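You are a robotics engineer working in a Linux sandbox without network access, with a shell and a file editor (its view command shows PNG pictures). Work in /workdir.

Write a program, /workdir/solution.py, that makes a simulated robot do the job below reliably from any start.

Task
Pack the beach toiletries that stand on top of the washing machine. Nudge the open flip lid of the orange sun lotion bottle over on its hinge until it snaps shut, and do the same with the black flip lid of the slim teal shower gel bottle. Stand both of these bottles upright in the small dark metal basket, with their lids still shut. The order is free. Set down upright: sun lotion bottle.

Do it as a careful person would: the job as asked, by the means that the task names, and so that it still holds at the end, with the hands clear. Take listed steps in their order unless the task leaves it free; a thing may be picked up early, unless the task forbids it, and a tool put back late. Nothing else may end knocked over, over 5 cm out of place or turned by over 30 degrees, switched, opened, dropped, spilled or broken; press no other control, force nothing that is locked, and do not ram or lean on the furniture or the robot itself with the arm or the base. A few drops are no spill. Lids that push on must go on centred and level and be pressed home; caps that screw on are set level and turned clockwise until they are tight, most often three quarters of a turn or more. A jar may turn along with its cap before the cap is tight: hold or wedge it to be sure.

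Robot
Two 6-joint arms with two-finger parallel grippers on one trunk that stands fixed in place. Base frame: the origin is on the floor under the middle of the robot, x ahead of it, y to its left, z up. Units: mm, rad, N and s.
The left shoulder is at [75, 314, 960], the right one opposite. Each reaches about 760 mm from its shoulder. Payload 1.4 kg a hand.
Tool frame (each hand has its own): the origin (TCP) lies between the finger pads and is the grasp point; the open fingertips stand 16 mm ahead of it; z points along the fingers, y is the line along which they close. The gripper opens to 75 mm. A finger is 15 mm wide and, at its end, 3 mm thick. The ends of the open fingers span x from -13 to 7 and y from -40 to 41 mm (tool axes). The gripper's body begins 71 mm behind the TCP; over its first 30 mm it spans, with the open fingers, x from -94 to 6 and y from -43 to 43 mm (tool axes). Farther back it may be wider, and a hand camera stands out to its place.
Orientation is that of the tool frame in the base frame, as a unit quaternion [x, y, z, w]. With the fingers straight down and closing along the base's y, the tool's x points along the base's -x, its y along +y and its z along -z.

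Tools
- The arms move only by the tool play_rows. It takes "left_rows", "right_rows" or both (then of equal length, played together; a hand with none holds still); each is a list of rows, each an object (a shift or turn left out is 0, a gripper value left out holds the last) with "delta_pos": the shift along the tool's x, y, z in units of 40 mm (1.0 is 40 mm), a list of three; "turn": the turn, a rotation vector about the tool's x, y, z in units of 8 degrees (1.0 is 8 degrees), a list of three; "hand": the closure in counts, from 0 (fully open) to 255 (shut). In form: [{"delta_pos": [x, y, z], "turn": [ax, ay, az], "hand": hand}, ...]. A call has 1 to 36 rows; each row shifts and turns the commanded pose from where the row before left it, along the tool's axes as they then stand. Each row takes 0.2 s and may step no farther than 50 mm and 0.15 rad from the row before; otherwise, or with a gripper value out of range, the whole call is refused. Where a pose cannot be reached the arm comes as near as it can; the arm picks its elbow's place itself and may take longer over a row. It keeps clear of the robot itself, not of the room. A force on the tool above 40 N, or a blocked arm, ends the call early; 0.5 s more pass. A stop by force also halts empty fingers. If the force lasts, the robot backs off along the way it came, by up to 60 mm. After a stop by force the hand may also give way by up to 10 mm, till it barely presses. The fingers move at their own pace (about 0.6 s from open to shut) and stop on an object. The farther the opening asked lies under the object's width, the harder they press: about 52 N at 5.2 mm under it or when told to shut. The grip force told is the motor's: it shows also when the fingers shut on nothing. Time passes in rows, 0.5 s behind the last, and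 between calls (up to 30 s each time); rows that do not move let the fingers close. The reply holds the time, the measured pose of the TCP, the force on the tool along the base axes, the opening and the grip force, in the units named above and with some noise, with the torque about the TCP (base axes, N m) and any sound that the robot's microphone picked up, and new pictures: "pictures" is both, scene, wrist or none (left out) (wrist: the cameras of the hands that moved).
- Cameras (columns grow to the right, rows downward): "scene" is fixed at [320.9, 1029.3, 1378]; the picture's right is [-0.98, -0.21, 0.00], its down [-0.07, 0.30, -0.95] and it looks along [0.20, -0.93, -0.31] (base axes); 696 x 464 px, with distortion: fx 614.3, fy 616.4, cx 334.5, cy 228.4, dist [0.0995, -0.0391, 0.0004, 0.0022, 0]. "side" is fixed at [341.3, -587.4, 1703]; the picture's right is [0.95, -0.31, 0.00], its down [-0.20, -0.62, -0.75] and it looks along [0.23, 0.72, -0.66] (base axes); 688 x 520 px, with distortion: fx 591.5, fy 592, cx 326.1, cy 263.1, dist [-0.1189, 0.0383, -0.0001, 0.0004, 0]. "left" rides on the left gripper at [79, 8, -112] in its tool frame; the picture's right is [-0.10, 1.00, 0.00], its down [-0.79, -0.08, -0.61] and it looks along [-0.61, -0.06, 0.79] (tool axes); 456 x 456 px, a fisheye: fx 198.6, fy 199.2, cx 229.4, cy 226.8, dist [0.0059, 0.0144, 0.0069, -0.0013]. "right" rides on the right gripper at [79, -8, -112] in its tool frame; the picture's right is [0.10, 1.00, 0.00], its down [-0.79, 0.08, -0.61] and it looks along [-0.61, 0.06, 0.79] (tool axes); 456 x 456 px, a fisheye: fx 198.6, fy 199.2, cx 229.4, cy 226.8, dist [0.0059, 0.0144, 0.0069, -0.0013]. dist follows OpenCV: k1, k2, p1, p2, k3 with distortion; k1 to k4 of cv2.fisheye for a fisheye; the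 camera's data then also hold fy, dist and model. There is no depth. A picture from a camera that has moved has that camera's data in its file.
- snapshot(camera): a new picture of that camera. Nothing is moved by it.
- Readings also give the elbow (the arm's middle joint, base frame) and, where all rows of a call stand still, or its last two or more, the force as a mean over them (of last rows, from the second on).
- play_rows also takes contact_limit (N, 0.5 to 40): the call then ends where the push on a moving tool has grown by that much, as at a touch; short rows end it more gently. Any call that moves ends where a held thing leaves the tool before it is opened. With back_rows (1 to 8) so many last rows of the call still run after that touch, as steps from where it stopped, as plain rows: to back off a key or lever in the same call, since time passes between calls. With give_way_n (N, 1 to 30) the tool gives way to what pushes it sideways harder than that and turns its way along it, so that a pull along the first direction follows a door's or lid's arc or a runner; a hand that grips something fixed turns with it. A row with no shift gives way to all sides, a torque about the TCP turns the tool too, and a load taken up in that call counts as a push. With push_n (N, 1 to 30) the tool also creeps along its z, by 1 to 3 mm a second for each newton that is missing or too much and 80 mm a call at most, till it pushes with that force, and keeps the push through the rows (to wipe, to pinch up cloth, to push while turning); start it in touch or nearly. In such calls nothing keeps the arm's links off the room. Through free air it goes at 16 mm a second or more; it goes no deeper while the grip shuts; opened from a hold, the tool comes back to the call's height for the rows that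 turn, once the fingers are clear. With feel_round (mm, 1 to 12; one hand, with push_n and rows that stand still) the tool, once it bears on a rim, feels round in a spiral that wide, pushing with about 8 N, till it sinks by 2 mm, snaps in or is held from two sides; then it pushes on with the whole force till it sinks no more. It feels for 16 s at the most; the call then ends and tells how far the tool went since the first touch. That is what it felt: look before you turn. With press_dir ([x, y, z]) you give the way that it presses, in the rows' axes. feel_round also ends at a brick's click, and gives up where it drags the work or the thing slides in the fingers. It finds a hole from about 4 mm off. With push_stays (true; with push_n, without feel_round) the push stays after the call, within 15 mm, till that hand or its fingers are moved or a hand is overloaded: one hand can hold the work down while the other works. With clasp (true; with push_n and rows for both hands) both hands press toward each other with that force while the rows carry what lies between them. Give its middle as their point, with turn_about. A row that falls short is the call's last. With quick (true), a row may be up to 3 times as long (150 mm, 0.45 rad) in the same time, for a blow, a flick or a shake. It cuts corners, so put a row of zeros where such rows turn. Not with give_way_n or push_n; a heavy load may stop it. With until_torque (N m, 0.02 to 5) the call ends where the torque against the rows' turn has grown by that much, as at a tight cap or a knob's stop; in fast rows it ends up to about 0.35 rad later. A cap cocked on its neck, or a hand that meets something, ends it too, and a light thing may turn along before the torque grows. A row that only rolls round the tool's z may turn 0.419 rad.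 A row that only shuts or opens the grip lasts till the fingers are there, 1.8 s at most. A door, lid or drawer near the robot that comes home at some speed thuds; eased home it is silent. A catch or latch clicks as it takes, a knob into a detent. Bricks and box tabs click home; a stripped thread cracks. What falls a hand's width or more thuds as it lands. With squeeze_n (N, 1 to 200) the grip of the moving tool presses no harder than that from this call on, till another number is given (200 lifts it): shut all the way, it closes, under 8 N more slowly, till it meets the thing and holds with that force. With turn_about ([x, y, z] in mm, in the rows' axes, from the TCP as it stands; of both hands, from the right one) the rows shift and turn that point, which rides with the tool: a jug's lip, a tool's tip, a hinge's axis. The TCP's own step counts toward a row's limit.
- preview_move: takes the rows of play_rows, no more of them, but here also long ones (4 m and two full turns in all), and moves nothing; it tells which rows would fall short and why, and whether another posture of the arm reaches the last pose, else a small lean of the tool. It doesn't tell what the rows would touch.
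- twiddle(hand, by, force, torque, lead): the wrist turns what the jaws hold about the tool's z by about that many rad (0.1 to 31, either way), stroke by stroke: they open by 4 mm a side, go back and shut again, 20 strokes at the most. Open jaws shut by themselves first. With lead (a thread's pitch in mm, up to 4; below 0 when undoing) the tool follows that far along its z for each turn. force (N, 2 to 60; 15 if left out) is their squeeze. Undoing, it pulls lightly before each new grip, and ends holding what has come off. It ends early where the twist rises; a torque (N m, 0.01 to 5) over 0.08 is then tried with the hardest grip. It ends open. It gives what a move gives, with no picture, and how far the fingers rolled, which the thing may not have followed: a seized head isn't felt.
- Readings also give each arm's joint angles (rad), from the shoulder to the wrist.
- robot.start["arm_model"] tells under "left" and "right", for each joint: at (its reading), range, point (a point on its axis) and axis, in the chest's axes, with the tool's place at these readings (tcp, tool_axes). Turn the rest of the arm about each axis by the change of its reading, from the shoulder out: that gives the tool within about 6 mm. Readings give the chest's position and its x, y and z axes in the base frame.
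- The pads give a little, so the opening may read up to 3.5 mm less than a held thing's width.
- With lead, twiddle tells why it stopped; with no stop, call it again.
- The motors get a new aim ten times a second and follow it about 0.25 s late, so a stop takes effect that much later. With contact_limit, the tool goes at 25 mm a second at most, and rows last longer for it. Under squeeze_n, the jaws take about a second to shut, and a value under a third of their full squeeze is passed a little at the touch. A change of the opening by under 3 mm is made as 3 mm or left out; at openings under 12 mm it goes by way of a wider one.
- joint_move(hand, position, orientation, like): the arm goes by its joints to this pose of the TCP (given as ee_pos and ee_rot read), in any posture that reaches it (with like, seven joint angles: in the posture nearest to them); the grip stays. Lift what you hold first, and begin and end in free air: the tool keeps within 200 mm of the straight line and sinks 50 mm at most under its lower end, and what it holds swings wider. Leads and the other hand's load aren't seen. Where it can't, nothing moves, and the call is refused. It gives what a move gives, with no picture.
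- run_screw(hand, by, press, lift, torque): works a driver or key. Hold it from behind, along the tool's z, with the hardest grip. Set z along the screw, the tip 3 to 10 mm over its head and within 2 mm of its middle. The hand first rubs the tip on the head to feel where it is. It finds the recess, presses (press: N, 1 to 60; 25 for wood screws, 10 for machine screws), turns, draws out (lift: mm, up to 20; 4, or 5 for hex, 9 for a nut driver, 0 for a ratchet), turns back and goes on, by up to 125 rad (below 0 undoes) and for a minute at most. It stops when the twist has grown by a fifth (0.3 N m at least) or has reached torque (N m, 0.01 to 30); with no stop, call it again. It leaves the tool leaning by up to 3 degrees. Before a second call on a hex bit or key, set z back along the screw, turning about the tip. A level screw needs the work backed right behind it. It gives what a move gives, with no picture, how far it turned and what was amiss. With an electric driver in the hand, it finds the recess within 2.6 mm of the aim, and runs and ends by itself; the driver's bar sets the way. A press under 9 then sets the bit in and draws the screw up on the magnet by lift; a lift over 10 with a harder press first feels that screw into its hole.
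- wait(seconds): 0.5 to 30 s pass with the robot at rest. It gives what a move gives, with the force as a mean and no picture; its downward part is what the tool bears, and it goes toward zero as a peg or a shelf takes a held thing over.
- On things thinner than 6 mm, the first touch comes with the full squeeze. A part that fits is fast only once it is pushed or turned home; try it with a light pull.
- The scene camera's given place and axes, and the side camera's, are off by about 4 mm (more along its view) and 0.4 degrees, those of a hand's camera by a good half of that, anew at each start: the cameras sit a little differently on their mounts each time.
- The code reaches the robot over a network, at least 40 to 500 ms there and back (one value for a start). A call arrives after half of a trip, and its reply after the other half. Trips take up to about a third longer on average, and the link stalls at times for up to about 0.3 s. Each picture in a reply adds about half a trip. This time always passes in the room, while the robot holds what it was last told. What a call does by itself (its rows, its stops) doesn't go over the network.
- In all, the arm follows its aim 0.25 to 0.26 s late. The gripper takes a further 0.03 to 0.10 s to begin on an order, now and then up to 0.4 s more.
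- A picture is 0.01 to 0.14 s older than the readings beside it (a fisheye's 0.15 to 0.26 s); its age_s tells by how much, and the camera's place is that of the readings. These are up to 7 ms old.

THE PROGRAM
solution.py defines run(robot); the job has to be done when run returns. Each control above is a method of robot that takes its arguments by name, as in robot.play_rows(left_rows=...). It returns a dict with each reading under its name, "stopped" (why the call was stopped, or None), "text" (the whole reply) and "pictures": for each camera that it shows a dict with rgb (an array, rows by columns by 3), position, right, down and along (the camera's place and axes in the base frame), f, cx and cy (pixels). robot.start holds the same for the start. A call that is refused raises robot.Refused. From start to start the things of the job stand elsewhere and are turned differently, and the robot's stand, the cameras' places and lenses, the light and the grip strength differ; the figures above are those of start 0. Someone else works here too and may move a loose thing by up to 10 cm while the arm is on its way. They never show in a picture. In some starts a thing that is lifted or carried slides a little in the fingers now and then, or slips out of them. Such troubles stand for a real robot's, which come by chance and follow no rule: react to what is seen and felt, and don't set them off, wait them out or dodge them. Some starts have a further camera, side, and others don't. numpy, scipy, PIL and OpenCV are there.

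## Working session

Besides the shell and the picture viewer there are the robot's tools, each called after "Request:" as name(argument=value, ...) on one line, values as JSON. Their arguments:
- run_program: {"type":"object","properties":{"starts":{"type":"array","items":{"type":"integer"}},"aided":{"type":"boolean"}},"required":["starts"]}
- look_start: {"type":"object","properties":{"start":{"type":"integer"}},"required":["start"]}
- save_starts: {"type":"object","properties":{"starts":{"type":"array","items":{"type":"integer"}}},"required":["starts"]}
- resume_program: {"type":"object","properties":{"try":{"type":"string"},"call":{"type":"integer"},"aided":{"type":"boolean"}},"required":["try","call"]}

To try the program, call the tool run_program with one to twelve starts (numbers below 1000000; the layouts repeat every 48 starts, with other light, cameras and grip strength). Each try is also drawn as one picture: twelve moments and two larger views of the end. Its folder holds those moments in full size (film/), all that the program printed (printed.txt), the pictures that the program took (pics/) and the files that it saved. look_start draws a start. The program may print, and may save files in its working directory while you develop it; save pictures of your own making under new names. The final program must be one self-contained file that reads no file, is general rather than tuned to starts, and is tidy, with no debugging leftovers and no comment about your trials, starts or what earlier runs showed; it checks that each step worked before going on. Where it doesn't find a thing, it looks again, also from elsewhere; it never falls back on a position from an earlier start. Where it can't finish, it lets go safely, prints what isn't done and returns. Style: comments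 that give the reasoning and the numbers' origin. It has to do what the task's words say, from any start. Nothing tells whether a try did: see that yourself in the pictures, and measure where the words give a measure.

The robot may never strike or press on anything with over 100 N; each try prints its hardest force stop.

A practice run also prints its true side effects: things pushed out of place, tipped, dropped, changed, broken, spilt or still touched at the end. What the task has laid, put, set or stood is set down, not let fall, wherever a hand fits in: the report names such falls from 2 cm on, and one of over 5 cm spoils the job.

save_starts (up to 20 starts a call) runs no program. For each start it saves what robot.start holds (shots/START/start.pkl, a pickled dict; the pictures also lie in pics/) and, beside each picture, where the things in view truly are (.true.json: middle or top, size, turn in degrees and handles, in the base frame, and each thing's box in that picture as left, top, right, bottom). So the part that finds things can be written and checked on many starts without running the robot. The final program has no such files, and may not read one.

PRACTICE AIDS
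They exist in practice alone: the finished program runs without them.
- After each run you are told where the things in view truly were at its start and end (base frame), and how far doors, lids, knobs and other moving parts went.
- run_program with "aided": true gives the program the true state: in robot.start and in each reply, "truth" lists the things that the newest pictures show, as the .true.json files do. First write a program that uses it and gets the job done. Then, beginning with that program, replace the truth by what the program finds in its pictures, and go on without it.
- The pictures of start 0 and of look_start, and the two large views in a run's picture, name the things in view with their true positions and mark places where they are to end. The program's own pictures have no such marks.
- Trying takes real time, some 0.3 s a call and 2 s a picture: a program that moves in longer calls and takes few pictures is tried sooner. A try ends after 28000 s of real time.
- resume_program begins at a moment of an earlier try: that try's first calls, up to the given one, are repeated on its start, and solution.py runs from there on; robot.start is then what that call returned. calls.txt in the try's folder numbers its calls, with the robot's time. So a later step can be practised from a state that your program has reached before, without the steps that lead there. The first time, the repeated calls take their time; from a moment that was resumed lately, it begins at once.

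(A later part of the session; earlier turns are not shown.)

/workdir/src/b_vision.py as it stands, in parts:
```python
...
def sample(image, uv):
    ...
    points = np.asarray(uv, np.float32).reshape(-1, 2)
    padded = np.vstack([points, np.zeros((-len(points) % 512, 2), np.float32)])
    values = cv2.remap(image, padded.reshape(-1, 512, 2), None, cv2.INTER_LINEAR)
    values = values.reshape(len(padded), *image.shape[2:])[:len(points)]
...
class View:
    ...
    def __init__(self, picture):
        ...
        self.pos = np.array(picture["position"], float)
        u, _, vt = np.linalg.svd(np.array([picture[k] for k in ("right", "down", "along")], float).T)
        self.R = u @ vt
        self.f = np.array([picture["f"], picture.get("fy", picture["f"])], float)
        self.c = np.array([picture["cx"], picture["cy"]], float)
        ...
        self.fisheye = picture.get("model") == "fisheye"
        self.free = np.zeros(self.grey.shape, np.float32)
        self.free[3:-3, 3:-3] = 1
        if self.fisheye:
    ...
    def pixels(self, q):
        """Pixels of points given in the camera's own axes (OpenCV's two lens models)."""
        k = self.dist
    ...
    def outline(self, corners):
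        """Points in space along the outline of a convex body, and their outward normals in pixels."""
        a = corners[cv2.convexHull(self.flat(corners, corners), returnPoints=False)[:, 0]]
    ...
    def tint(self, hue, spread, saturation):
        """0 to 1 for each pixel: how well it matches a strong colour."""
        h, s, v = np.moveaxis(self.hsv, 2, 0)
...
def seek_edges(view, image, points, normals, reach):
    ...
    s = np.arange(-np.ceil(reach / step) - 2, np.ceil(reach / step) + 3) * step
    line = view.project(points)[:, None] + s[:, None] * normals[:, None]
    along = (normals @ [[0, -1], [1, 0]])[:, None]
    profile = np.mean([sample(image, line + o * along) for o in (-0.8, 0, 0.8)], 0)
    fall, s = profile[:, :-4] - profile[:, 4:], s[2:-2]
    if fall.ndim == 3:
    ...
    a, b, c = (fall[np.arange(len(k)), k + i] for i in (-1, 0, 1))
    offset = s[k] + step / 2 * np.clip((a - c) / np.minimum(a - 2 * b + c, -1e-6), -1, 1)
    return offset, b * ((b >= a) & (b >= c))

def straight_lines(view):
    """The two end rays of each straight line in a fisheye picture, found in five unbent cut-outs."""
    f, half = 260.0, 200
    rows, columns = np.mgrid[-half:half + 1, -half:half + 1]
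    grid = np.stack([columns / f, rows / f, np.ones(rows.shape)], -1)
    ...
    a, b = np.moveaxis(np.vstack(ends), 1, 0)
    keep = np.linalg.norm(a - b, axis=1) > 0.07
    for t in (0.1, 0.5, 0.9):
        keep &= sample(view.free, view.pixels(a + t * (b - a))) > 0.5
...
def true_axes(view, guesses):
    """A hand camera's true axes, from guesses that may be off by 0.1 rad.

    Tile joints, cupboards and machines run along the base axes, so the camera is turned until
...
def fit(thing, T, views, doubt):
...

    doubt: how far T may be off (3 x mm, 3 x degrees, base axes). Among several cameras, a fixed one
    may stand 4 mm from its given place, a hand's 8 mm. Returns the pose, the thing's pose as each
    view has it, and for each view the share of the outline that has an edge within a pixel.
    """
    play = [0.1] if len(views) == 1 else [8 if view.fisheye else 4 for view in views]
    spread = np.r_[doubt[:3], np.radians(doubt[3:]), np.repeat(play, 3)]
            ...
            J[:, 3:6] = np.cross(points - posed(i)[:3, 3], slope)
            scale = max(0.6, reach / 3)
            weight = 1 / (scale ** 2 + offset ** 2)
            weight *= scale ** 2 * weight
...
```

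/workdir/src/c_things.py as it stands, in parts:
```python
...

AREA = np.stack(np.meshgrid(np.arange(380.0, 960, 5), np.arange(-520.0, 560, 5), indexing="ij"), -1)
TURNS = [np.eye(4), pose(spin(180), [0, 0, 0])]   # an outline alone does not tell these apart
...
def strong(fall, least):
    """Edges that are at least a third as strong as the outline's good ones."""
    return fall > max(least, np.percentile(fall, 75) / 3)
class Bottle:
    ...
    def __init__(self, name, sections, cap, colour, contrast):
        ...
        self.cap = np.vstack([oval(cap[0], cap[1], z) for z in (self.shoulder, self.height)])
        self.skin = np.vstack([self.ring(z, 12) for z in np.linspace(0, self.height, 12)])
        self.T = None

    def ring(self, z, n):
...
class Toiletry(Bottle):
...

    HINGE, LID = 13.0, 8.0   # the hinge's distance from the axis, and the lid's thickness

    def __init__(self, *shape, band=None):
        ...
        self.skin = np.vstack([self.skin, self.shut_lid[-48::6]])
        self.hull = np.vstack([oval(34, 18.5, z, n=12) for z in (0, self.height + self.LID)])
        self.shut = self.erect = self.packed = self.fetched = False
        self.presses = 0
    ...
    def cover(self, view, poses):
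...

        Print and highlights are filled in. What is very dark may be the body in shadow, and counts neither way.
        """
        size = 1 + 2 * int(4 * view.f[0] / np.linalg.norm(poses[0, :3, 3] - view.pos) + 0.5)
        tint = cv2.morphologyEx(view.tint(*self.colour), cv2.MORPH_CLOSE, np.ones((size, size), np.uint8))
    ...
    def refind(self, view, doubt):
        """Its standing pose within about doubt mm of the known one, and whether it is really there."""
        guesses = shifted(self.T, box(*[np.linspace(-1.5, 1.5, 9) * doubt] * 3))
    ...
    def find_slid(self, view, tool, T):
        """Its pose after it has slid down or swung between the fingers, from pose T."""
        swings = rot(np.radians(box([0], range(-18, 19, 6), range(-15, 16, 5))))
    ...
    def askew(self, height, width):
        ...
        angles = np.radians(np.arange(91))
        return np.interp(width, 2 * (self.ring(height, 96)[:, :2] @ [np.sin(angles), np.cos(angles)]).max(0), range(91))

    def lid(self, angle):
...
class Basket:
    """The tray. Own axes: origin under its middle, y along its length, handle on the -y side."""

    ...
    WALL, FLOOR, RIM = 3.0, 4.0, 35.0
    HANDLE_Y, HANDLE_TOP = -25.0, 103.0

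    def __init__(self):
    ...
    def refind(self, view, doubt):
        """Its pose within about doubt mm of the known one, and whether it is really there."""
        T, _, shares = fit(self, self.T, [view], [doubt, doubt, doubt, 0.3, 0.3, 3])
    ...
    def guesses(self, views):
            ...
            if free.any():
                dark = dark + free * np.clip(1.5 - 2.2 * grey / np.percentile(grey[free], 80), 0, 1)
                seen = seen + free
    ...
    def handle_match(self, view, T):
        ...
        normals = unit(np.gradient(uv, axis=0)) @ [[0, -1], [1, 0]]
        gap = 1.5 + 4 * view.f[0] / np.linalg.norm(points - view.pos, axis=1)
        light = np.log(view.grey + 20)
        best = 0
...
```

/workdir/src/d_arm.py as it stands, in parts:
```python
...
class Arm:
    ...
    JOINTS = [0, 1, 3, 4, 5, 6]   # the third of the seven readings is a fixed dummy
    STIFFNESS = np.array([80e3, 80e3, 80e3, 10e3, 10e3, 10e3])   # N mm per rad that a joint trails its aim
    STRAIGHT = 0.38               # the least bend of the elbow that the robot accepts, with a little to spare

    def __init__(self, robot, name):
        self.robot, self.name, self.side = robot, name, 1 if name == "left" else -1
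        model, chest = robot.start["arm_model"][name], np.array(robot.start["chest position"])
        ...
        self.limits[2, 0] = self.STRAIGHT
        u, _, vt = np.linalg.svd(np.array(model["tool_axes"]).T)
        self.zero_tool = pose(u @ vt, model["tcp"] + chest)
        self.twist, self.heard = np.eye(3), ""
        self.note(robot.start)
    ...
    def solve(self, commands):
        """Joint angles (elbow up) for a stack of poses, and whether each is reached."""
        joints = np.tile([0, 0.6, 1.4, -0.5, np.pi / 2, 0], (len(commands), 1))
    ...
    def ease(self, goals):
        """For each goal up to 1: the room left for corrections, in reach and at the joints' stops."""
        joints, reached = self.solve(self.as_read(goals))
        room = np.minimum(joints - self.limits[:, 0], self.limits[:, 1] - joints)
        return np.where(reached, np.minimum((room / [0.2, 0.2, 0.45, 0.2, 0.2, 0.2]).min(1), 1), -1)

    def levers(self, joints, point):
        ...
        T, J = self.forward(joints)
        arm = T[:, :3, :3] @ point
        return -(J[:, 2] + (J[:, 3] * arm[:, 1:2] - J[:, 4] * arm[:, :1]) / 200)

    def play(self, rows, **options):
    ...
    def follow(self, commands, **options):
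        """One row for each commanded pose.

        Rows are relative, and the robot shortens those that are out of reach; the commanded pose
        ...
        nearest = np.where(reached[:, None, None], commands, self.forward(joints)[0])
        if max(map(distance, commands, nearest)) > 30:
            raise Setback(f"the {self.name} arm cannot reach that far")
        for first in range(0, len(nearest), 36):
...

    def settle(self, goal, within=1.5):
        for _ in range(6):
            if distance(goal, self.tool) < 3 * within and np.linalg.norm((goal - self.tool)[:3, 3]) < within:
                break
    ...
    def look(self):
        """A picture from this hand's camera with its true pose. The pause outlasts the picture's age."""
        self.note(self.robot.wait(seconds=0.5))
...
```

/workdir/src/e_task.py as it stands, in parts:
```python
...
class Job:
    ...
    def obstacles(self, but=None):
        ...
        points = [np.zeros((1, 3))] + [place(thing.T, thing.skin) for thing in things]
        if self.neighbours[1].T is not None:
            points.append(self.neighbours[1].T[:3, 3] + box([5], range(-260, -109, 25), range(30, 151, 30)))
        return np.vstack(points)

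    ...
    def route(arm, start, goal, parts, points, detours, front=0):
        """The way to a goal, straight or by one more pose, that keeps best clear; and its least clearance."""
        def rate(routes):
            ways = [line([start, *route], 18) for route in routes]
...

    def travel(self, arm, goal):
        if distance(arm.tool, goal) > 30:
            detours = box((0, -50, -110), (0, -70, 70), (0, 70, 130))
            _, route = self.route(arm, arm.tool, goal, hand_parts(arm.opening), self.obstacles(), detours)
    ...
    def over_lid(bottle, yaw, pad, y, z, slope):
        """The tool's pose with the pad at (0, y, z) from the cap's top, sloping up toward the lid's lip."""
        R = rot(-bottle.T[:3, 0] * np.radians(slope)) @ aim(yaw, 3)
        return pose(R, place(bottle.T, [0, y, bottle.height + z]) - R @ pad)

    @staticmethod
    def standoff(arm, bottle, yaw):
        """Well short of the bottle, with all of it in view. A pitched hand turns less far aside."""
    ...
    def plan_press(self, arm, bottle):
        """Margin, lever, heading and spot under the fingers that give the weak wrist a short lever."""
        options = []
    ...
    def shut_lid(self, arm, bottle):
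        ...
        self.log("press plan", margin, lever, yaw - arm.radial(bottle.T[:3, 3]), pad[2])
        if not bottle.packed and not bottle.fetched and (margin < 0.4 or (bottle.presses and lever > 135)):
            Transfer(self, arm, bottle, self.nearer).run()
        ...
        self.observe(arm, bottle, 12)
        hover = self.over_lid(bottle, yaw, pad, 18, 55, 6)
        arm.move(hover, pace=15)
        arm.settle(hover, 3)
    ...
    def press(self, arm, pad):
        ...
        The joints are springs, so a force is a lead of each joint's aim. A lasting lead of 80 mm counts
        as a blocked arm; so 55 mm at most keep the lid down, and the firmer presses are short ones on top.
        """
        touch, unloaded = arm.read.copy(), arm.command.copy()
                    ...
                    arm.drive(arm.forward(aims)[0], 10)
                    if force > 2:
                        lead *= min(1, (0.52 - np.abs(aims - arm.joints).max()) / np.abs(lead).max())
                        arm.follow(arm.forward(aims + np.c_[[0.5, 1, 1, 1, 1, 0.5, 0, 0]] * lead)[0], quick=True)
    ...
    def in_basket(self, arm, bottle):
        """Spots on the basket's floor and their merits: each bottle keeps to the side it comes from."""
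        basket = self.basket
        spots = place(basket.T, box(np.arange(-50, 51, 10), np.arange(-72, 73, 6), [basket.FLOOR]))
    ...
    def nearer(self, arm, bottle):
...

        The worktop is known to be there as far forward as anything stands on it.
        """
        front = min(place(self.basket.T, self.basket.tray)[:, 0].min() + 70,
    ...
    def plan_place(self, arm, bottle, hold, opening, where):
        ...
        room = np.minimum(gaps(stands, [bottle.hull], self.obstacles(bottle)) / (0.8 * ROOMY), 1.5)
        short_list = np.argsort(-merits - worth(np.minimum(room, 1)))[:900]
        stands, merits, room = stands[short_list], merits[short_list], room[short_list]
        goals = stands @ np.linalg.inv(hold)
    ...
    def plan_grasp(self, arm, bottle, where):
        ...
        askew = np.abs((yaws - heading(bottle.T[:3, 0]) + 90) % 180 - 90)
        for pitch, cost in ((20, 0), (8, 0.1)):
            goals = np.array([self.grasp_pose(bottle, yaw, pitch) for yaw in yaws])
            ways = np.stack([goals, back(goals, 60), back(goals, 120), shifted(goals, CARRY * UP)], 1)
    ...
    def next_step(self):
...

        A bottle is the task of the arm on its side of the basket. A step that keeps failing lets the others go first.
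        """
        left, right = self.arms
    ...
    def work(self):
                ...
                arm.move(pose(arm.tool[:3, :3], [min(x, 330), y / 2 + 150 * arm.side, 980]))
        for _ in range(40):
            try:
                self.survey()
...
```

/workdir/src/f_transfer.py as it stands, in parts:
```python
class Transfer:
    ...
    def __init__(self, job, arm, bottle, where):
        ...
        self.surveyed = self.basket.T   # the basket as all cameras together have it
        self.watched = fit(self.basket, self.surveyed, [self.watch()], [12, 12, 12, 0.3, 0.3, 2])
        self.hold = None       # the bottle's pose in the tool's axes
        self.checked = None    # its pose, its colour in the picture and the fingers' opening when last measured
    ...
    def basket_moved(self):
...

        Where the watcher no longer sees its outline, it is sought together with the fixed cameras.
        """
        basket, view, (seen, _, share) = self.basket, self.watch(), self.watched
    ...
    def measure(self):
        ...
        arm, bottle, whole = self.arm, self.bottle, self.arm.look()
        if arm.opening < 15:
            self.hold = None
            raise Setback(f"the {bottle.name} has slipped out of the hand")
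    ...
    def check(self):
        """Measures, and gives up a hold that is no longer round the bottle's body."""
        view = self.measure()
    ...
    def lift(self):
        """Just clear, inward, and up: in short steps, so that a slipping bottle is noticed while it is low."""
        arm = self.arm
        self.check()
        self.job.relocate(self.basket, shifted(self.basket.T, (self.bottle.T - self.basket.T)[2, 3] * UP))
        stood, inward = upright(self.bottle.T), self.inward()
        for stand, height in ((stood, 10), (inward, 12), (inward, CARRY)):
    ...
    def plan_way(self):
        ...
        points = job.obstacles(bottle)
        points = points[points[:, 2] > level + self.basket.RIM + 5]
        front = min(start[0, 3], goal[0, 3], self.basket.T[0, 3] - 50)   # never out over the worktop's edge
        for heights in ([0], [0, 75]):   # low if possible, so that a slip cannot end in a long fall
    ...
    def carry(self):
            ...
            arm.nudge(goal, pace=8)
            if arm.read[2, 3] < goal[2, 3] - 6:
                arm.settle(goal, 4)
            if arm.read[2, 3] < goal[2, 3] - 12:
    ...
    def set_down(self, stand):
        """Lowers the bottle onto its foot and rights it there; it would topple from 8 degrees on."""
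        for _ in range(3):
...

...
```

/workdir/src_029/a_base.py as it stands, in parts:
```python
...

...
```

View /workdir/runs/030_start97/film.png

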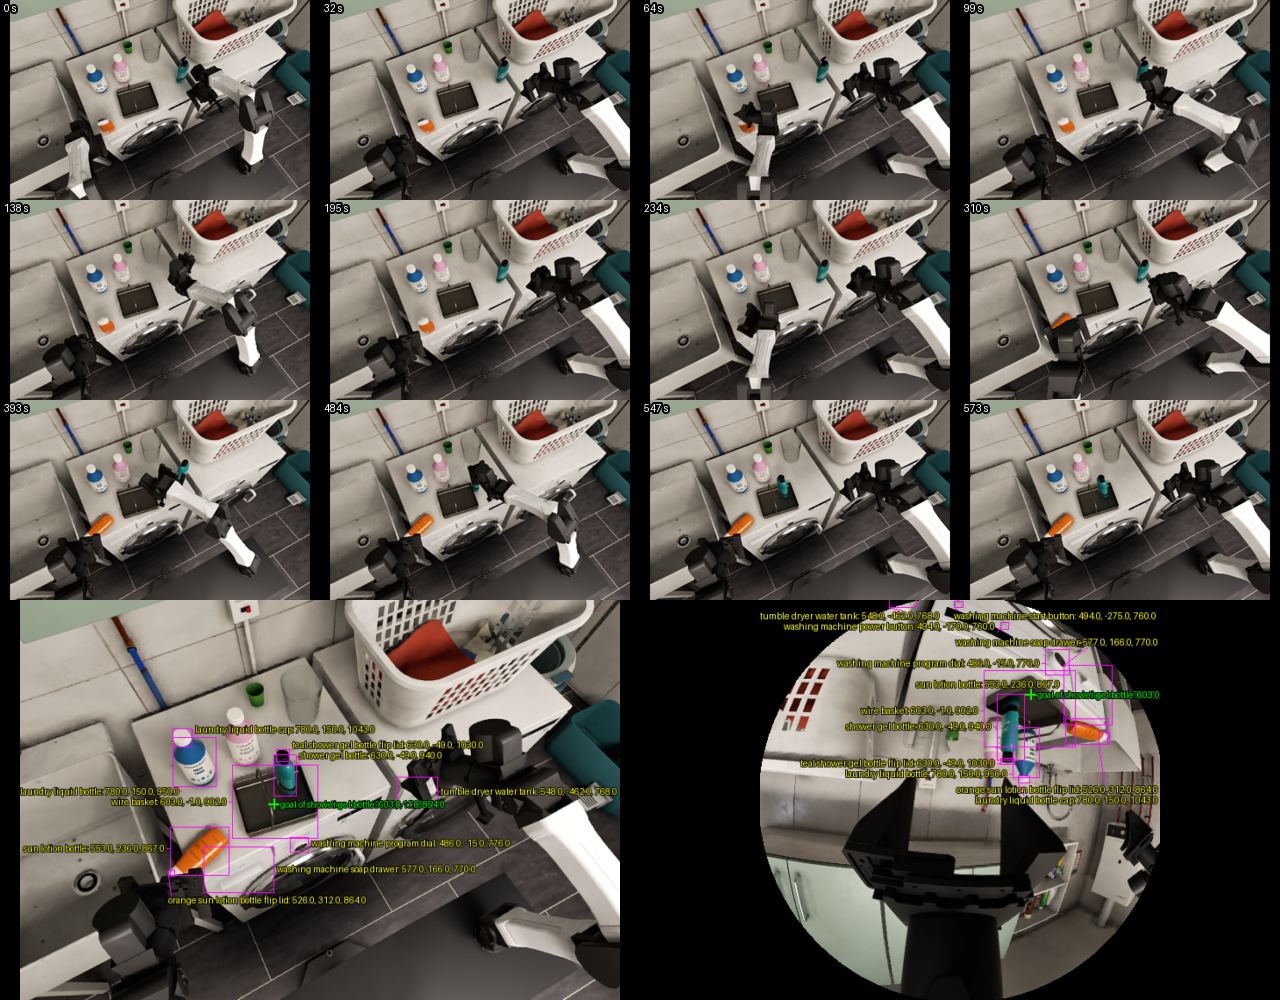

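```bash
cd /workdir/dev; python3 - <<'E'
import pickle,numpy as np,cv2
L=pickle.load(open('../runs/030_start97/log.pkl','rb'))
ims=[]
for i in range(172,188):
    n,k,r=L[i]
    tr=[t for t in r.get('truth',[]) or [] if t['name']=='sun lotion bottle']
    print(i,n,r.get('time'),r.get('left_ee_pos'),r.get('left_gripper_width'),r.get('left_grasp_force'),r.get('heard',''),[(t['centre'],t['tilt']) for t in tr], len(k.get('left_rows',[])))
    for c,p in r.get('pictures',{}).items():
        ims.append(cv2.resize(p['rgb'][::-1,::-1,::-1].copy(),(456,456)))
print(L[179][2]['text'][:700])
cv2.imwrite('m1.png',np.hstack(ims))
E
for d in ../runs/0[12]*; do grep -l "held thing left\|slipped out" $d/detail.txt 2>/dev/null; done | tr '\n' ' '
```

```text
172 play_rows 274.6 [569.6, 176.0, 1025.5] 37.4 29.2  [([567.0, 173.0, 975.0], 1)] 3
173 play_rows 276.1 [578.6, 176.4, 1025.7] 37.4 28.3  [([576.0, 173.0, 974.0], 1)] 3
174 play_rows 277.7 [587.0, 175.3, 1025.8] 37.4 28.5  [([584.0, 172.0, 974.0], 1)] 3
175 wait 279.1 [587.0, 175.6, 1026.0] 37.4 28.1  [([584.0, 172.0, 974.0], 1)] 0
176 snapshot None None None None  [([584.0, 172.0, 974.0], 1)] 0
177 wait 281.2 [587.0, 175.7, 1026.1] 37.4 28.2  [([584.0, 172.0, 974.0], 1)] 0
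178 snapshot None None None None  [([591.0, 157.0, 927.0], 10)] 0
179 play_rows 283.2 [590.2, 174.5, 1036.6] 0.7 0.1  [([553.0, 236.0, 867.0], 92)] 3
180 wait 284.6 [590.2, 174.4, 1036.7] 0.7 0.0  [([553.0, 236.0, 867.0], 92)] 0
181 snapshot None None None None  [([553.0, 236.0, 867.0], 92)] 0
182 play_rows 286.9 [590.2, 174.6, 1036.8] 74.7 0.0  [([553.0, 236.0, 867.0], 92)] 1
183 play_rows 288.2 [582.4, 168.4, 1038.0] 74.7 0.1  [([553.0, 236.0, 867.0], 92)] 2
184 play_rows 289.7 [565.3, 157.9, 1046.0] 74.7 0.0  [([553.0, 236.0, 867.0], 92)] 3
185 play_rows 291.2 [550.3, 148.9, 1056.5] 74.7 0.1  [([553.0, 236.0, 867.0], 92)] 3
186 play_rows 292.8 [529.7, 137.2, 1064.2] 74.7 0.1  [([553.0, 236.0, 867.0], 92)] 3
187 play_rows 296.1 [399.1, 259.1, 1130.6] 74.7 0.1  [([553.0, 236.0, 867.0], 92)] 12
time: 283.2
left_ee_pos: [590.2, 174.5, 1036.6]
left_ee_rot: [-0.247, 0.781, 0.121, 0.561]
left_contact_force: [-1.3, 0.7, 0.5]
left_wrist_torque: [0.02, 0.0, 0.03]
left_gripper_width: 0.7
left_grasp_force: 0.1
left_joint angles: [0.443, 0.452, 0.0, 1.45, 0.234, 2.454, 0.55]
left_elbow: [181.9, 242.0, 1196.9]
right_ee_pos: [402.6, -260.5, 1136.0]
right_ee_rot: [-0.122, 0.876, 0.095, 0.456]
right_contact_force: [-0.5, 0.1, -0.6]
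right_wrist_torque: [-0.01, -0.01, 0.02]
right_gripper_width: 0.0
right_grasp_force: 34.0
right_joint angles: [-0.005, -0.288, 0.0, 1.705, 0.784, 1.285, -0.136]
right_elbow: [5.0, -300.1, 1212.8]
left joints allow a turn about the tool's z of: [2.618, -1.396]
chest po
../runs/022_start3/detail.txt ../runs/024_start8/detail.txt ../runs/025_start12/detail.txt ../runs/025_start8/detail.txt ../runs/028_start33/detail.txt ../runs/029_start56/detail.txt 
```

```bash
cd /workdir/dev; cat > slips.py <<'E'
import pickle,numpy as np,glob,sys
for d in sorted(glob.glob('/workdir/runs/0[0-9][0-9]_*')):
    if int(d.split('/')[-1][:3])<int(sys.argv[1]): continue
    try: L=pickle.load(open(d+'/log.pkl','rb'))
    except Exception as e: continue
    ev=[]
    for side,name,h in (('left','sun lotion bottle',76),('right','shower gel bottle',86)):
        prev=None; t0=None; held=False
        for i,(n,k,r) in enumerate(L):
            if r.get('time') is None: continue
            w=r[side+'_gripper_width']; f=r[side+'_grasp_force']; tr=[t for t in r.get('truth',[]) or [] if t['name']==name]
            if not tr: continue
            t=tr[0]; g=r[side+'_ee_pos'][2]-t['centre'][2]
            rows=k.get(side+'_rows') or []
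            opening=any(x.get('hand',255)<200 for x in rows)
            if held and not opening and prev and (w<15 or abs(g-prev[1])>7):
                ev.append(f"{side[0]} call {i} {'OUT' if w<15 else 'slide %.0f'%(g-prev[1])} from foot {prev[2]:.0f} after {r['time']-t0:.0f}s tilt {t['tilt']}")
            now=w>15 and f>8
            if now and not held: t0=r['time']
            held=now; prev=(w,g,t['centre'][2]-h-850)
    if ev: print(d.split('/')[-1],ev)
E
python3 slips.py 12; ls ../runs | awk -F_ '$1>=12' | wc -l
```

```text
021_start3 ['l call 104 slide 30 from foot 18 after 8s tilt 4']
022_start3 ['r call 249 slide 33 from foot 0 after 6s tilt 0', 'r call 292 slide 33 from foot 5 after 9s tilt 10']
023_start0 ['r call 336 slide 33 from foot 8 after 16s tilt 3', 'r call 431 slide 18 from foot 1 after 14s tilt 2']
024_start18 ['r call 398 slide 10 from foot 0 after 8s tilt 0']
024_start25 ['l call 531 slide 7 from foot 58 after 38s tilt 2']
025_start1 ['l call 215 slide 8 from foot 53 after 101s tilt 5']
025_start11 ['r call 129 slide 13 from foot 4 after 8s tilt 0']
025_start8 ['r call 292 OUT from foot 53 after 56s tilt 2']
028_start31 ['r call 253 slide 28 from foot 10 after 11s tilt 3']
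030_start97 ['l call 179 OUT from foot 48 after 38s tilt 92']
77
```

```bash
cd /workdir; cp -r src src_030; python3 - <<'E'
def sub(f,a,b):
    s=open(f).read(); assert s.count(a)==1,(f,a,s.count(a)); open(f,'w').write(s.replace(a,b))
f='src/a_base.py'
sub(f,'import contextlib\n','''"""Shuts the flip lids of the sun lotion and the shower gel, and stands both bottles in the basket.

The job is a loop: survey the worktop, do the next step that is still open, survey again. A step that
does not work raises Setback, once any bottle in the hand has been stood down, and is tried again from
the new survey. A lid counts as shut when its click was heard and no survey shows it standing up; a
bottle counts as packed when the survey shows it upright within the basket's walls.

Things are found by fitting their outlines to the pictures. The arms are soft and their readings are
off by degrees, so each picture of a hand camera is first squared to the room's straight lines, and a
hand works by what it has seen itself from close by.

Lengths are in mm. Poses are 4 x 4 matrices, in the base frame unless said otherwise.
"""
import contextlib
''')
sub(f,'''    """From pose to pose in mm, where a radian counts like 300 mm."""''',
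'''    """From pose to pose in mm. A radian counts like 300 mm, about as in a row's limits of 50 mm and 0.15 rad."""''')
sub(f,'''def finger(side, opening):
    """Corners of one finger in tool axes: a triangular plate, 3 mm thick at its end, 24 at its root."""
''','''# The hand as convex parts in tool axes: from the gripper's given spans, the camera's given place, and pictures.

def finger(side, opening):
    """Corners of one finger: a triangular plate, 3 mm thick at its end and 24 at its root."""
''')
sub(f,'''def hand_parts(opening):
''','''def hand_parts(opening):
    """The fingers come first, the camera last."""
''')

f='src/b_vision.py'
sub(f,'''    padded = np.vstack([points, np.zeros((-len(points) % 512, 2), np.float32)])
''','''    padded = np.vstack([points, np.zeros((-len(points) % 512, 2), np.float32)])   # remap takes no long single row
''')
sub(f,'''        u, _, vt = np.linalg.svd(np.array([picture[k] for k in ("right", "down", "along")], float).T)
        self.R = u @ vt
''','''        self.R = squared([picture[key] for key in ("right", "down", "along")])
''')
sub('src/a_base.py','''def spin(degrees):
''','''def squared(axes):
    """The rotation nearest to three axes that are given with rounding."""
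    u, _, vt = np.linalg.svd(np.array(axes, float).T)
    return u @ vt


def spin(degrees):
''')
sub('src/d_arm.py','''        u, _, vt = np.linalg.svd(np.array(model["tool_axes"]).T)
        self.zero_tool = pose(u @ vt, model["tcp"] + chest)
''','''        self.zero_tool = pose(squared(model["tool_axes"]), model["tcp"] + chest)
''')
sub(f,'''        self.free = np.zeros(self.grey.shape, np.float32)
''','''        # The picture's border and the fisheye's black ring would pass for edges.
        self.free = np.zeros(self.grey.shape, np.float32)
''')
sub(f,'''        """Pixels of points given in the camera's own axes (OpenCV's two lens models)."""''',
'''        """Pixels of points in the camera's own axes: OpenCV's two lens models, cut off well outside the picture."""''')
sub(f,'''        """Points in space along the outline of a convex body, and their outward normals in pixels."""''',
'''        """Points in space along a convex body's outline, some 2.5 pixels apart, and its outward normals in pixels."""''')
sub(f,'''        """0 to 1 for each pixel: how well it matches a strong colour."""''',
'''        """0 to 1 for each pixel: how well it matches a strong colour. Under a tenth of white, hue is only grain."""''')
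sub(f,'''    line = view.project(points)[:, None] + s[:, None] * normals[:, None]
''','''    across = view.project(points)[:, None] + s[:, None] * normals[:, None]
''')
sub(f,'''sample(image, line + o * along) for o in (-0.8, 0, 0.8)], 0)
''','''sample(image, across + o * along) for o in (-0.8, 0, 0.8)], 0)   # three, against the grain
''')
sub(f,'''    offset = s[k] + step / 2 * np.clip((a - c) / np.minimum(a - 2 * b + c, -1e-6), -1, 1)
''','''    offset = s[k] + step / 2 * np.clip((a - c) / np.minimum(a - 2 * b + c, -1e-6), -1, 1)   # a parabola's peak
''')
sub(f,'''    f, half = 260.0, 200
''','''    f, half = 260.0, 200   # 75 degrees each, a little finer than the fisheye's own 200 pixels a radian
''')
sub(f,'''    keep = np.linalg.norm(a - b, axis=1) > 0.07
''','''    keep = np.linalg.norm(a - b, axis=1) > 0.07   # 14 pixels; shorter lines tell their direction too poorly
''')
sub(f,'''    """A hand camera's true axes, from guesses that may be off by 0.1 rad.
''','''    """A hand camera's true axes, from guesses that may be off by 0.1 rad, as the readings are.
''')
sub(f,'''    doubt: how far T may be off (3 x mm, 3 x degrees, base axes). Among several cameras, a fixed one
    may stand 4 mm from its given place, a hand's 8 mm. Returns the pose, the thing's pose as each
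    view has it, and for each view the share of the outline that has an edge within a pixel.
''','''    doubt: how far T may be off (3 x mm, 3 x degrees, base axes). Among several cameras, a fixed one
    may stand 4 mm from its given place, and a hand's 8 mm with its arm's error. Returns the pose, the
    thing's pose as each view has it, and for each view the share of the outline that has an edge within
    a pixel (a view of less than 30 % of the outline counts the rest as missing).
''')
sub(f,'''            scale = max(0.6, reach / 3)
''','''            # A robust least-squares step: edges far from the outline belong to something else.
            scale = max(0.6, reach / 3)
''')

f='src/c_things.py'
sub(f,'''AREA = np.stack(''','''# Where things are sought: all of the worktop that the arms reach and some more, in cells of 5 mm.
AREA = np.stack(''')
sub(f,'''    """Edges that are at least a third as strong as the outline's good ones."""''',
'''    """Edges that stand out of the grain (least, in grey levels) and are a third as strong as the good ones."""''')
sub(f,'''        self.skin = np.vstack([self.ring(z, 12) for z in np.linspace(0, self.height, 12)])
        self.T = None
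''','''        self.skin = np.vstack([self.ring(z, 12) for z in np.linspace(0, self.height, 12)])   # points to keep clear of
        self.T = None   # its pose, while it is known
''')
sub(f,'''    HINGE, LID = 13.0, 8.0   # the hinge's distance from the axis, and the lid's thickness
''','''    HINGE, LID = 13.0, 8.0   # off pictures: the hinge's distance from the axis, and the lid's thickness
''')
sub(f,'''        self.hull = np.vstack([oval(34, 18.5, z, n=12) for z in (0, self.height + self.LID)])
''','''        self.hull = np.vstack([oval(34, 18.5, z, n=12) for z in (0, self.height + self.LID)])   # 1 mm round either
''')
sub(f,'''        Print and highlights are filled in. What is very dark''','''        Print and highlights of up to 8 mm are filled in. What is very dark''')
sub(f,'''What is very dark may be the body in shadow, and counts neither way.
''','''What is very dark may be the body in shadow,
        and counts neither way.
''')
sub(f,'''        """Its standing pose within about doubt mm of the known one, and whether it is really there."""''',
'''        """Its standing pose within about doubt mm of the known one, and whether 70 % of it lie on its colour."""''')
sub(f,'''        """Its pose after it has slid down or swung between the fingers, from pose T."""''',
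'''        """Its pose after it has slid or swung from pose T: down as far as its cap, in a hand pitched by 20 degrees."""''')
sub(f,'''        return np.interp(width, 2 * (self.ring(height, 96)[:, :2] @ [np.sin(angles), np.cos(angles)]).max(0), range(91))
''','''        widths = 2 * (self.ring(height, 96)[:, :2] @ [np.sin(angles), np.cos(angles)]).max(0)
        return np.interp(width, widths, np.degrees(angles))
''')
sub(f,'''        """Its pose within about doubt mm of the known one, and whether it is really there."""''',
'''        """Its pose within about doubt mm of the known one, and whether more edges lie there than by chance."""''')
sub(f,'''    """The tray. Own axes: origin under its middle, y along its length, handle on the -y side."""''',
'''    """The tray, measured off pictures. Own axes: origin under its middle, y along its length, handle toward -y."""''')
sub(f,'''    HANDLE_Y, HANDLE_TOP = -25.0, 103.0
''','''    HANDLE_Y = -25.0
''')
sub(f,'''                dark = dark + free''','''                # Against the worktop's own white: fully dark under a quarter of it, not at all over two thirds.
                dark = dark + free''')
sub(f,'''        gap = 1.5 + 4 * view.f[0] / np.linalg.norm(points - view.pos, axis=1)
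''','''        gap = 1.5 + 4 * view.f[0] / np.linalg.norm(points - view.pos, axis=1)   # beside the wire and its blur
''')

f='src/d_arm.py'
sub(f,'''    STIFFNESS = np.array([80e3, 80e3, 80e3, 10e3, 10e3, 10e3])   # N mm per rad that a joint trails its aim
    STRAIGHT = 0.38               # the least bend of the elbow that the robot accepts, with a little to spare
''','''    STRAIGHT = 0.38               # the least bend of the elbow that the robot accepts, with a little to spare
    # N mm for each radian that a joint trails its aim: the torque it reports, over its lag.
    STIFFNESS = np.array([80e3, 80e3, 80e3, 10e3, 10e3, 10e3])
''')
sub(f,'''        """Joint angles (elbow up) for a stack of poses, and whether each is reached."""''',
'''        """Joint angles for a stack of poses, and whether each is reached: damped steps from an elbow-up posture."""''')
sub(f,'''        """For each goal up to 1: the room left for corrections, in reach and at the joints' stops."""
''','''        """For each goal up to 1: the room left for corrections, in reach and at the joints' stops.

        0.2 rad is twice the readings' error. The elbow wants more, as it adds little reach when nearly straight.
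        """
''')
sub(f,'''        arm = T[:, :3, :3] @ point
        return -(J[:, 2] + (J[:, 3] * arm[:, 1:2] - J[:, 4] * arm[:, :1]) / 200)
''','''        offset = T[:, :3, :3] @ point
        return -(J[:, 2] + (J[:, 3] * offset[:, 1:2] - J[:, 4] * offset[:, :1]) / 200)
''')
sub(f,'''        """One row for each commanded pose.
''','''        """One row for each commanded pose, in the robot's units of 40 mm and 8 degrees, 36 to a call.
''')
sub(f,'''        if max(map(distance, commands, nearest)) > 30:
''','''        if max(map(distance, commands, nearest)) > 30:   # more than a lead against sag and friction explains
''')
sub(f,'''    def settle(self, goal, within=1.5):
''','''    def settle(self, goal, within=1.5):
        """Corrects three quarters of the miss at a time, since a joint that breaks free overshoots."""
''')
sub(f,'''        """A picture from this hand's camera with its true pose. The pause outlasts the picture's age."""''',
'''        """A picture from this hand's camera with its true pose. The pause outlasts the picture's age of 0.26 s."""''')
E
cat src/e_task.py | sed -n 1,100p
```

```text
# ------------------------------------------------------------------ the job

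# Where the hands look from: x, y (to the hand's own side), z, yaw (inward) and pitch.
LOOKOUTS = [(400, 260, 1135, 20, 35), (400, 170, 1160, 5, 38), (400, 380, 1140, 35, 35)]
ROOMY = 20.0   # mm of clearance that count as plenty: about twice the error of a survey
CARRY = 52.0   # a carried bottle's foot clears the basket's rim by 17 mm, and stays under 50 mm over its floor
GRIP = 123.0   # just under both bottles' shoulders; the fingers then pass over the basket's handle


def back(goals, by):
    """Tool poses drawn back along their fingers."""
    return shifted(goals, -by * goals[..., :3, 2])


def worth(margin):
    """What a margin adds to a plan's merit: the last bit of room matters little, the first much."""
    return -2 * (1 - margin) ** 2


def upright(T):
    return pose(spin(heading(T[:3, 0])), T[:3, 3])


class Job:
    def __init__(self, robot):
        self.robot = robot
        self.arms = [Arm(robot, "left"), Arm(robot, "right")]
        self.bottles, self.basket, self.neighbours = toiletries(), Basket(), detergents()
        self.tried = []       # the steps begun so far

    # -------------------------------------------------------------- looking

    def go_to_lookout(self, x, y, z, yaw, pitch):
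        for arm in self.arms:
            self.travel(arm, pose(aim(-yaw * arm.side, pitch), [x, y * arm.side, z]))
            # Empty and so near the body, a hand rests within 8 mm of its command; more means a row was cut short.
            if np.linalg.norm((arm.command - arm.read)[:3, 3]) > 8:
                arm.command = arm.read.copy()

    def fixed_views(self):
        return [View(self.robot.snapshot(camera=name)["pictures"][name])
                for name in ("scene", "side") if name in self.robot.start["pictures"]]

    def survey(self):
        """Finds everything from both hands and the fixed cameras, from other places if need be."""
        missing = [self.basket, *self.bottles]
        for lookout in LOOKOUTS:
            self.go_to_lookout(*lookout)
            views = [arm.look() for arm in self.arms] + self.fixed_views()
            for bottle in self.neighbours:
                foot, score = bottle.guess(views)
                if score > 0.6:
                    bottle.T = fit(bottle, pose(np.eye(3), foot), views, [25, 25, 3, 0.3, 0.3, 0.3])[0]
            missing = [thing for thing in missing if not self.find(thing, views)]
            if not missing:
                break
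        self.go_to_lookout(*LOOKOUTS[0])
        if self.basket in missing:
            raise Setback("the basket is not in sight")
        for bottle in self.bottles:
            if bottle in missing:
                bottle.T = None
            bottle.packed = bottle.T is not None and bottle.erect and self.basket.holds(bottle.T[:3, 3])

    def find(self, thing, views):
        T, own, shares = thing.find(views)
        self.log("basket" if thing is self.basket else "survey", thing, T, shares, views, own)
        if np.sort(shares)[-2:].mean() < 0.38 or shares[:2].max() < 0.25:
            return False
        thing.T = upright(T)
        if thing in self.bottles:
            # An open lid matches along over half of its outline, the background of a shut one along a quarter.
            thing.shut = thing.shut and thing.openness(views, own) < 0.45
            # A bottle rights itself from up to 8 degrees, so one that rests against something leans by more.
            thing.erect = lean(fit(thing, T, views, [3, 3, 3, 5, 5, 3])[0]) < 7
            self.log("erect", lean(fit(thing, T, views, [3, 3, 3, 5, 5, 3])[0]), thing.openness(views, own))
        return True

    def observe(self, arm, thing, doubt):
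        """Measures a standing thing anew from the hand that is to work there."""
        view = arm.look()
        T, there = thing.refind(view, doubt)
        self.log("observe" if thing is not self.basket else "basket", thing, T, [there if thing is self.basket else thing.match(view, T)], [view], [T])
        if not there or np.linalg.norm((T - thing.T)[:2, 3]) > 14 + doubt:
            raise Setback(f"the {thing.name} is not where it was")
        self.relocate(thing, T)

    def relocate(self, thing, T):
        """Takes a thing's new pose; what stands in the basket goes along with it."""
        for bottle in self.bottles:
            if thing is self.basket and bottle.packed:
                bottle.T = upright(T) @ np.linalg.inv(thing.T) @ bottle.T
        thing.T = upright(T)

    # -------------------------------------------------------------- planning

    def obstacles(self, but=None):
        """Points on all that is known. A clear jug, which has no colour to go by, stands right of the pink bottle."""
```

```bash
cd /workdir; python3 - <<'E'
def sub(f,a,b):
    s=open(f).read(); assert s.count(a)==1,(f,a,s.count(a)); open(f,'w').write(s.replace(a,b))
f='src/e_task.py'
sub(f,'''# Where the hands look from: x, y (to the hand's own side), z, yaw (inward) and pitch.
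''','''# Where the hands look from: x, y (to the hand's own side), z, yaw (inward) and pitch. Short of the worktop
# and some 80 mm above the tallest bottle, so that they can be taken before anything is known.
''')
sub(f,'''class Job:
    def __init__''','''class Job:
    """What is known of the things, and the steps that are planned from it.

    A plan's margin is the least of its room in reach and in clearance: 1 is plenty, 0 is none. Under
    0.15 (3 mm, as good as a close look is) it is not carried out. The other terms of a merit are
    preferences, scaled so that they decide only between plans that have room.
    """

    def __init__''')
sub(f,'''        self.tried = []       # the steps begun so far
''','''        self.tried = []   # the steps begun so far
''')
sub(f,'''                if score > 0.6:
''','''                if score > 0.6:   # most of one view's worth
''')
sub(f,'''    def find(self, thing, views):
        T, own, shares = thing.find(views)
''','''    def find(self, thing, views):
        """Whether two views, and one of the hands', have the thing's outline; by chance up to a quarter has edges."""
        T, own, shares = thing.find(views)
''')
sub(f,'''        """Measures a standing thing anew from the hand that is to work there."""''',
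'''        """Measures a standing thing anew from the hand that is to work there; a survey may be 14 mm off for it."""''')
sub(f,'''        if self.neighbours[1].T is not None:
            points.append(self.neighbours[1].T[:3, 3] + box([5], range(-260, -109, 25), range(30, 151, 30)))
''','''        pink = self.neighbours[1].T
        if pink is not None:
            points.append(pink[:3, 3] + box([5], range(-260, -109, 25), range(30, 151, 30)))
''')
sub(f,'''        """Points on all that is known. A clear jug, which has no colour to go by, stands right of the pink bottle."""''',
'''        """Points on all that is known, and on the row of clear things right of the pink bottle, which show no colour."""''')
sub(f,'''        """The way to a goal, straight or by one more pose, that keeps best clear; and its least clearance."""
''','''        """The least clearance and the way to a goal, straight or by one more pose, that keeps best clear.

        Every 18 mm of a way cost a little, and the square of what they lack of ample clearance.
        """
''')
sub(f,'''    def travel(self, arm, goal):
''','''    def travel(self, arm, goal):
        """Moves an empty hand; detours lead back toward the robot, aside and up."""
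''')
sub(f,'''        """The tool's pose with the pad at (0, y, z) from the cap's top, sloping up toward the lid's lip."""
''','''        """The tool's pose with the pad at (0, y, z) from the cap's top, sloping up toward the lid's lip.

        The pad is the spot of the shut fingers' underside (x = 7 in tool axes) that presses. The fingers
        lie almost level, so the lid slides along a flat face.
        """
''')
sub(f,'''        """Margin, lever, heading and spot under the fingers that give the weak wrist a short lever."""''',
'''        """Margin, lever, heading and pad that give the weak wrist a short lever; a pad near the tips reaches farther."""''')
sub(f,'''        if not bottle.packed and not bottle.fetched and (''','''        # At full stretch, or where a long lever has let the wrist give way, the bottle is first fetched nearer.
        if not bottle.packed and not bottle.fetched and (''')
sub(f,'''        hover = self.over_lid(bottle, yaw, pad, 18, 55, 6)
''','''        hover = self.over_lid(bottle, yaw, pad, 18, 55, 6)   # the open lid stands about 28 mm tall, at y = 18
''')
sub(f,'''        as a blocked arm; so 55 mm at most keep the lid down, and the firmer presses are short ones on top.
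''','''        as a blocked arm; so 55 mm at most keep the lid down, and the firmer presses are short ones on top,
        up to the 40 N that a lid may take. Between presses the hand is brought back over the spot it touched.
''')
sub(f,'''                    if force > 2:
''','''                    if force > 2:   # a wrist joint has no more torque to give beyond 0.52 rad of lead
''')
sub(f,'''        The worktop is known to be there as far forward as anything stands on it.
''','''        The worktop is known to be there as far forward as anything stands on it. 45 mm from the basket
        leave 11 mm beside the bottle's widest side.
''')
sub(f,'''        """Spots on the basket's floor and their merits: each bottle keeps to the side it comes from."""
''','''        """Spots on the basket's floor and their merits.

        Each bottle keeps to the side it comes from, at least 25 and best 55 mm from the middle or from
        the other bottle, so that no hand has to reach past a standing bottle.
        """
''')
sub(f,'''        short_list = np.argsort(-merits - worth(np.minimum(room, 1)))[:900]
''','''        short_list = np.argsort(-merits - worth(np.minimum(room, 1)))[:900]   # the arm's part is slow to reckon
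''')
sub(f,'''        for pitch, cost in ((20, 0), (8, 0.1)):
''','''        for pitch, cost in ((20, 0), (8, 0.1)):   # a pitch lifts the camera over the basket, a flat hand reaches farther
''')
sub(f,'''        A bottle is the task of the arm on its side of the basket. A step that keeps failing lets the others go first.
''','''        A bottle is the task of the arm on its side of the basket. After five tries a step lets the others
        go first, as they may make room for it; after nine it is given up.
''')
sub(f,'''        for _ in range(40):
''','''        for _ in range(40):   # four steps of nine tries, and a few surveys to spare
''')

f='src/f_transfer.py'
sub(f,'''        self.watched = fit(self.basket, self.surveyed, [self.watch()], [12, 12, 12, 0.3, 0.3, 2])
''','''        self.watched = fit(self.basket, self.surveyed, [self.watch()], [12, 12, 12, 0.3, 0.3, 2])   # and the watcher
''')
sub(f,'''        Where the watcher no longer sees its outline, it is sought together with the fixed cameras.
''','''        Where the watcher no longer sees its outline, it is sought together with the fixed cameras. The
        working arm may merely hide it, so a new place has to fit better, and differ by more than a survey's error.
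''')
sub(f,'''        if arm.opening < 15:
''','''        if arm.opening < 15:   # even a cap is 25 mm thick
''')
sub(f,'''        """Measures, and gives up a hold that is no longer round the bottle's body."""''',
'''        """Measures, and gives up a hold that has reached the cap, or that leans too far to be righted over the basket."""''')
sub(f,'''        """Just clear, inward, and up: in short steps, so that a slipping bottle is noticed while it is low."""
        arm = self.arm
        self.check()
''','''        """Just clear, inward, and up: in short steps, so that a slipping bottle is noticed while it is low."""
        arm = self.arm
        self.check()
        # Bottle and basket stand on one level, so this look tells the basket's height for this hand as well.
''')
sub(f,'''        points = points[points[:, 2] > level + self.basket.RIM + 5]
''','''        points = points[points[:, 2] > level + self.basket.RIM + 5]   # the height takes care of the rim
''')
sub(f,'''            if arm.read[2, 3] < goal[2, 3] - 6:
''','''            if arm.read[2, 3] < goal[2, 3] - 6:   # of the 17 mm over the rim, a third may go unheeded and 5 must stay
''')
sub(f,'''        """Lowers the bottle onto its foot and rights it there; it would topple from 8 degrees on."""''',
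'''        """Lowers the bottle onto its foot and rights it there: with its foot and height it topples at 8 degrees."""''')
sub(f,'''            if self.bottle.T[2, 3] > stand[2, 3] + 20 and not slid:
''','''            if self.bottle.T[2, 3] > stand[2, 3] + 20 and not slid:   # the rim is 31 mm above the floor
''')
sub(f,'''    def run(self):
''','''    def run(self):
        """Takes the bottle with 30 N, which holds it several times over and is gentle on its thin wall."""
''')
E
cat > fin_tail.py <<'E'


def run(robot):
    job = Job(robot)
    job.work()
    job.report()
E
cat > mkfinal.py <<'E'
import glob,re
s=''.join(open(f).read() for f in sorted(glob.glob('/workdir/src/[a-z]*.py')))+open('/workdir/fin_tail.py').read()
s=''.join(l for l in s.splitlines(True) if not re.match(r'\s*(self\.job|self|job)\.log\(',l))
open('/workdir/solution.py','w').write(s)
compile(s,'solution.py','exec')
for i,l in enumerate(s.splitlines(),1):
    if len(l)>120: print(i,len(l),l)
print(len(s.splitlines()),'lines')
E
python3 mkfinal.py; python3 -m pyflakes solution.py 2>&1 | head; grep -n "log" solution.py
cd dev; python3 - <<'E'
import pickle,numpy as np,glob
# wrist torque reading against joint lag, in the press
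for d in sorted(glob.glob('../runs/030_*'))[:3]:
    L=pickle.load(open(d+'/log.pkl','rb'))
    for l in open(d+'/detail.txt'):
        w=l.split()
        if w[1]=='press' and w[2] in('6','11'):
            r=L[int(w[0])][2]; s='left' if 'left_rows' in L[int(w[0])][1] else 'right'
            print(w[2],l[l.rindex('['):].strip(),r[s+'_contact_force'],r[s+'_wrist_torque'])
E
```

```text
878 121         """Points on all that is known, and on the row of clear things right of the pink bottle, which show no colour."""
944 121         """Margin, lever, heading and pad that give the weak wrist a short lever; a pad near the tips reaches farther."""
1072 121         for pitch, cost in ((20, 0), (8, 0.1)):   # a pitch lifts the camera over the basket, a flat hand reaches farther
1208 122         """Measures, and gives up a hold that has reached the cap, or that leans too far to be righted over the basket."""
1391 lines
python3.13: No module named pyflakes
458:        tint = cv2.morphologyEx(view.tint(*self.colour), cv2.MORPH_CLOSE, np.ones((size, size), np.uint8))
619:        light = np.log(view.grey + 20)
6 [0.0, 0.03, 0.03, 0.1, 0.0, 0.01] [4.3, 0.0, 6.6] [0.1, 0.04, -0.01]
11 [0.0, 0.03, 0.04, 0.07, 0.0, 0.01] [-3.4, -0.5, 4.0] [0.11, 0.0, -0.03]
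6 [0.0, 0.04, 0.01, 0.09, -0.01, -0.01] [-2.2, -0.9, 4.9] [0.14, 0.05, 0.11]
11 [0.0, 0.05, 0.0, 0.1, -0.01, -0.01] [-1.3, -0.5, 4.9] [0.11, 0.08, 0.02]
6 [-0.0, 0.05, 0.03, 0.07, 0.0, -0.01] [-3.0, -0.4, 6.7] [0.14, 0.0, 0.1]
11 [-0.0, 0.05, 0.03, 0.05, 0.01, 0.01] [-3.5, 0.2, 5.7] [0.14, -0.01, 0.1]
6 [0.0, 0.05, 0.02, 0.07, -0.01, -0.01] [-0.2, -0.9, 7.7] [0.18, 0.1, 0.09]
11 [0.0, 0.05, 0.02, 0.09, -0.01, -0.02] [-4.2, -1.4, 7.0] [0.2, 0.06, 0.05]
6 [0.0, 0.04, 0.02, 0.09, -0.01, 0.01] [5.1, -2.3, 6.9] [-0.15, 0.16, -0.08]
11 [0.0, 0.04, 0.03, 0.08, -0.01, 0.0] [-1.8, 0.0, 5.5] [-0.08, -0.04, -0.02]
6 [-0.0, 0.02, 0.02, 0.1, -0.01, -0.0] [0.4, -0.1, 2.3] [0.08, 0.04, 0.04]
11 [-0.0, 0.02, 0.02, 0.1, -0.01, -0.0] [4.4, 1.8, 4.3] [0.05, 0.11, -0.06]
```

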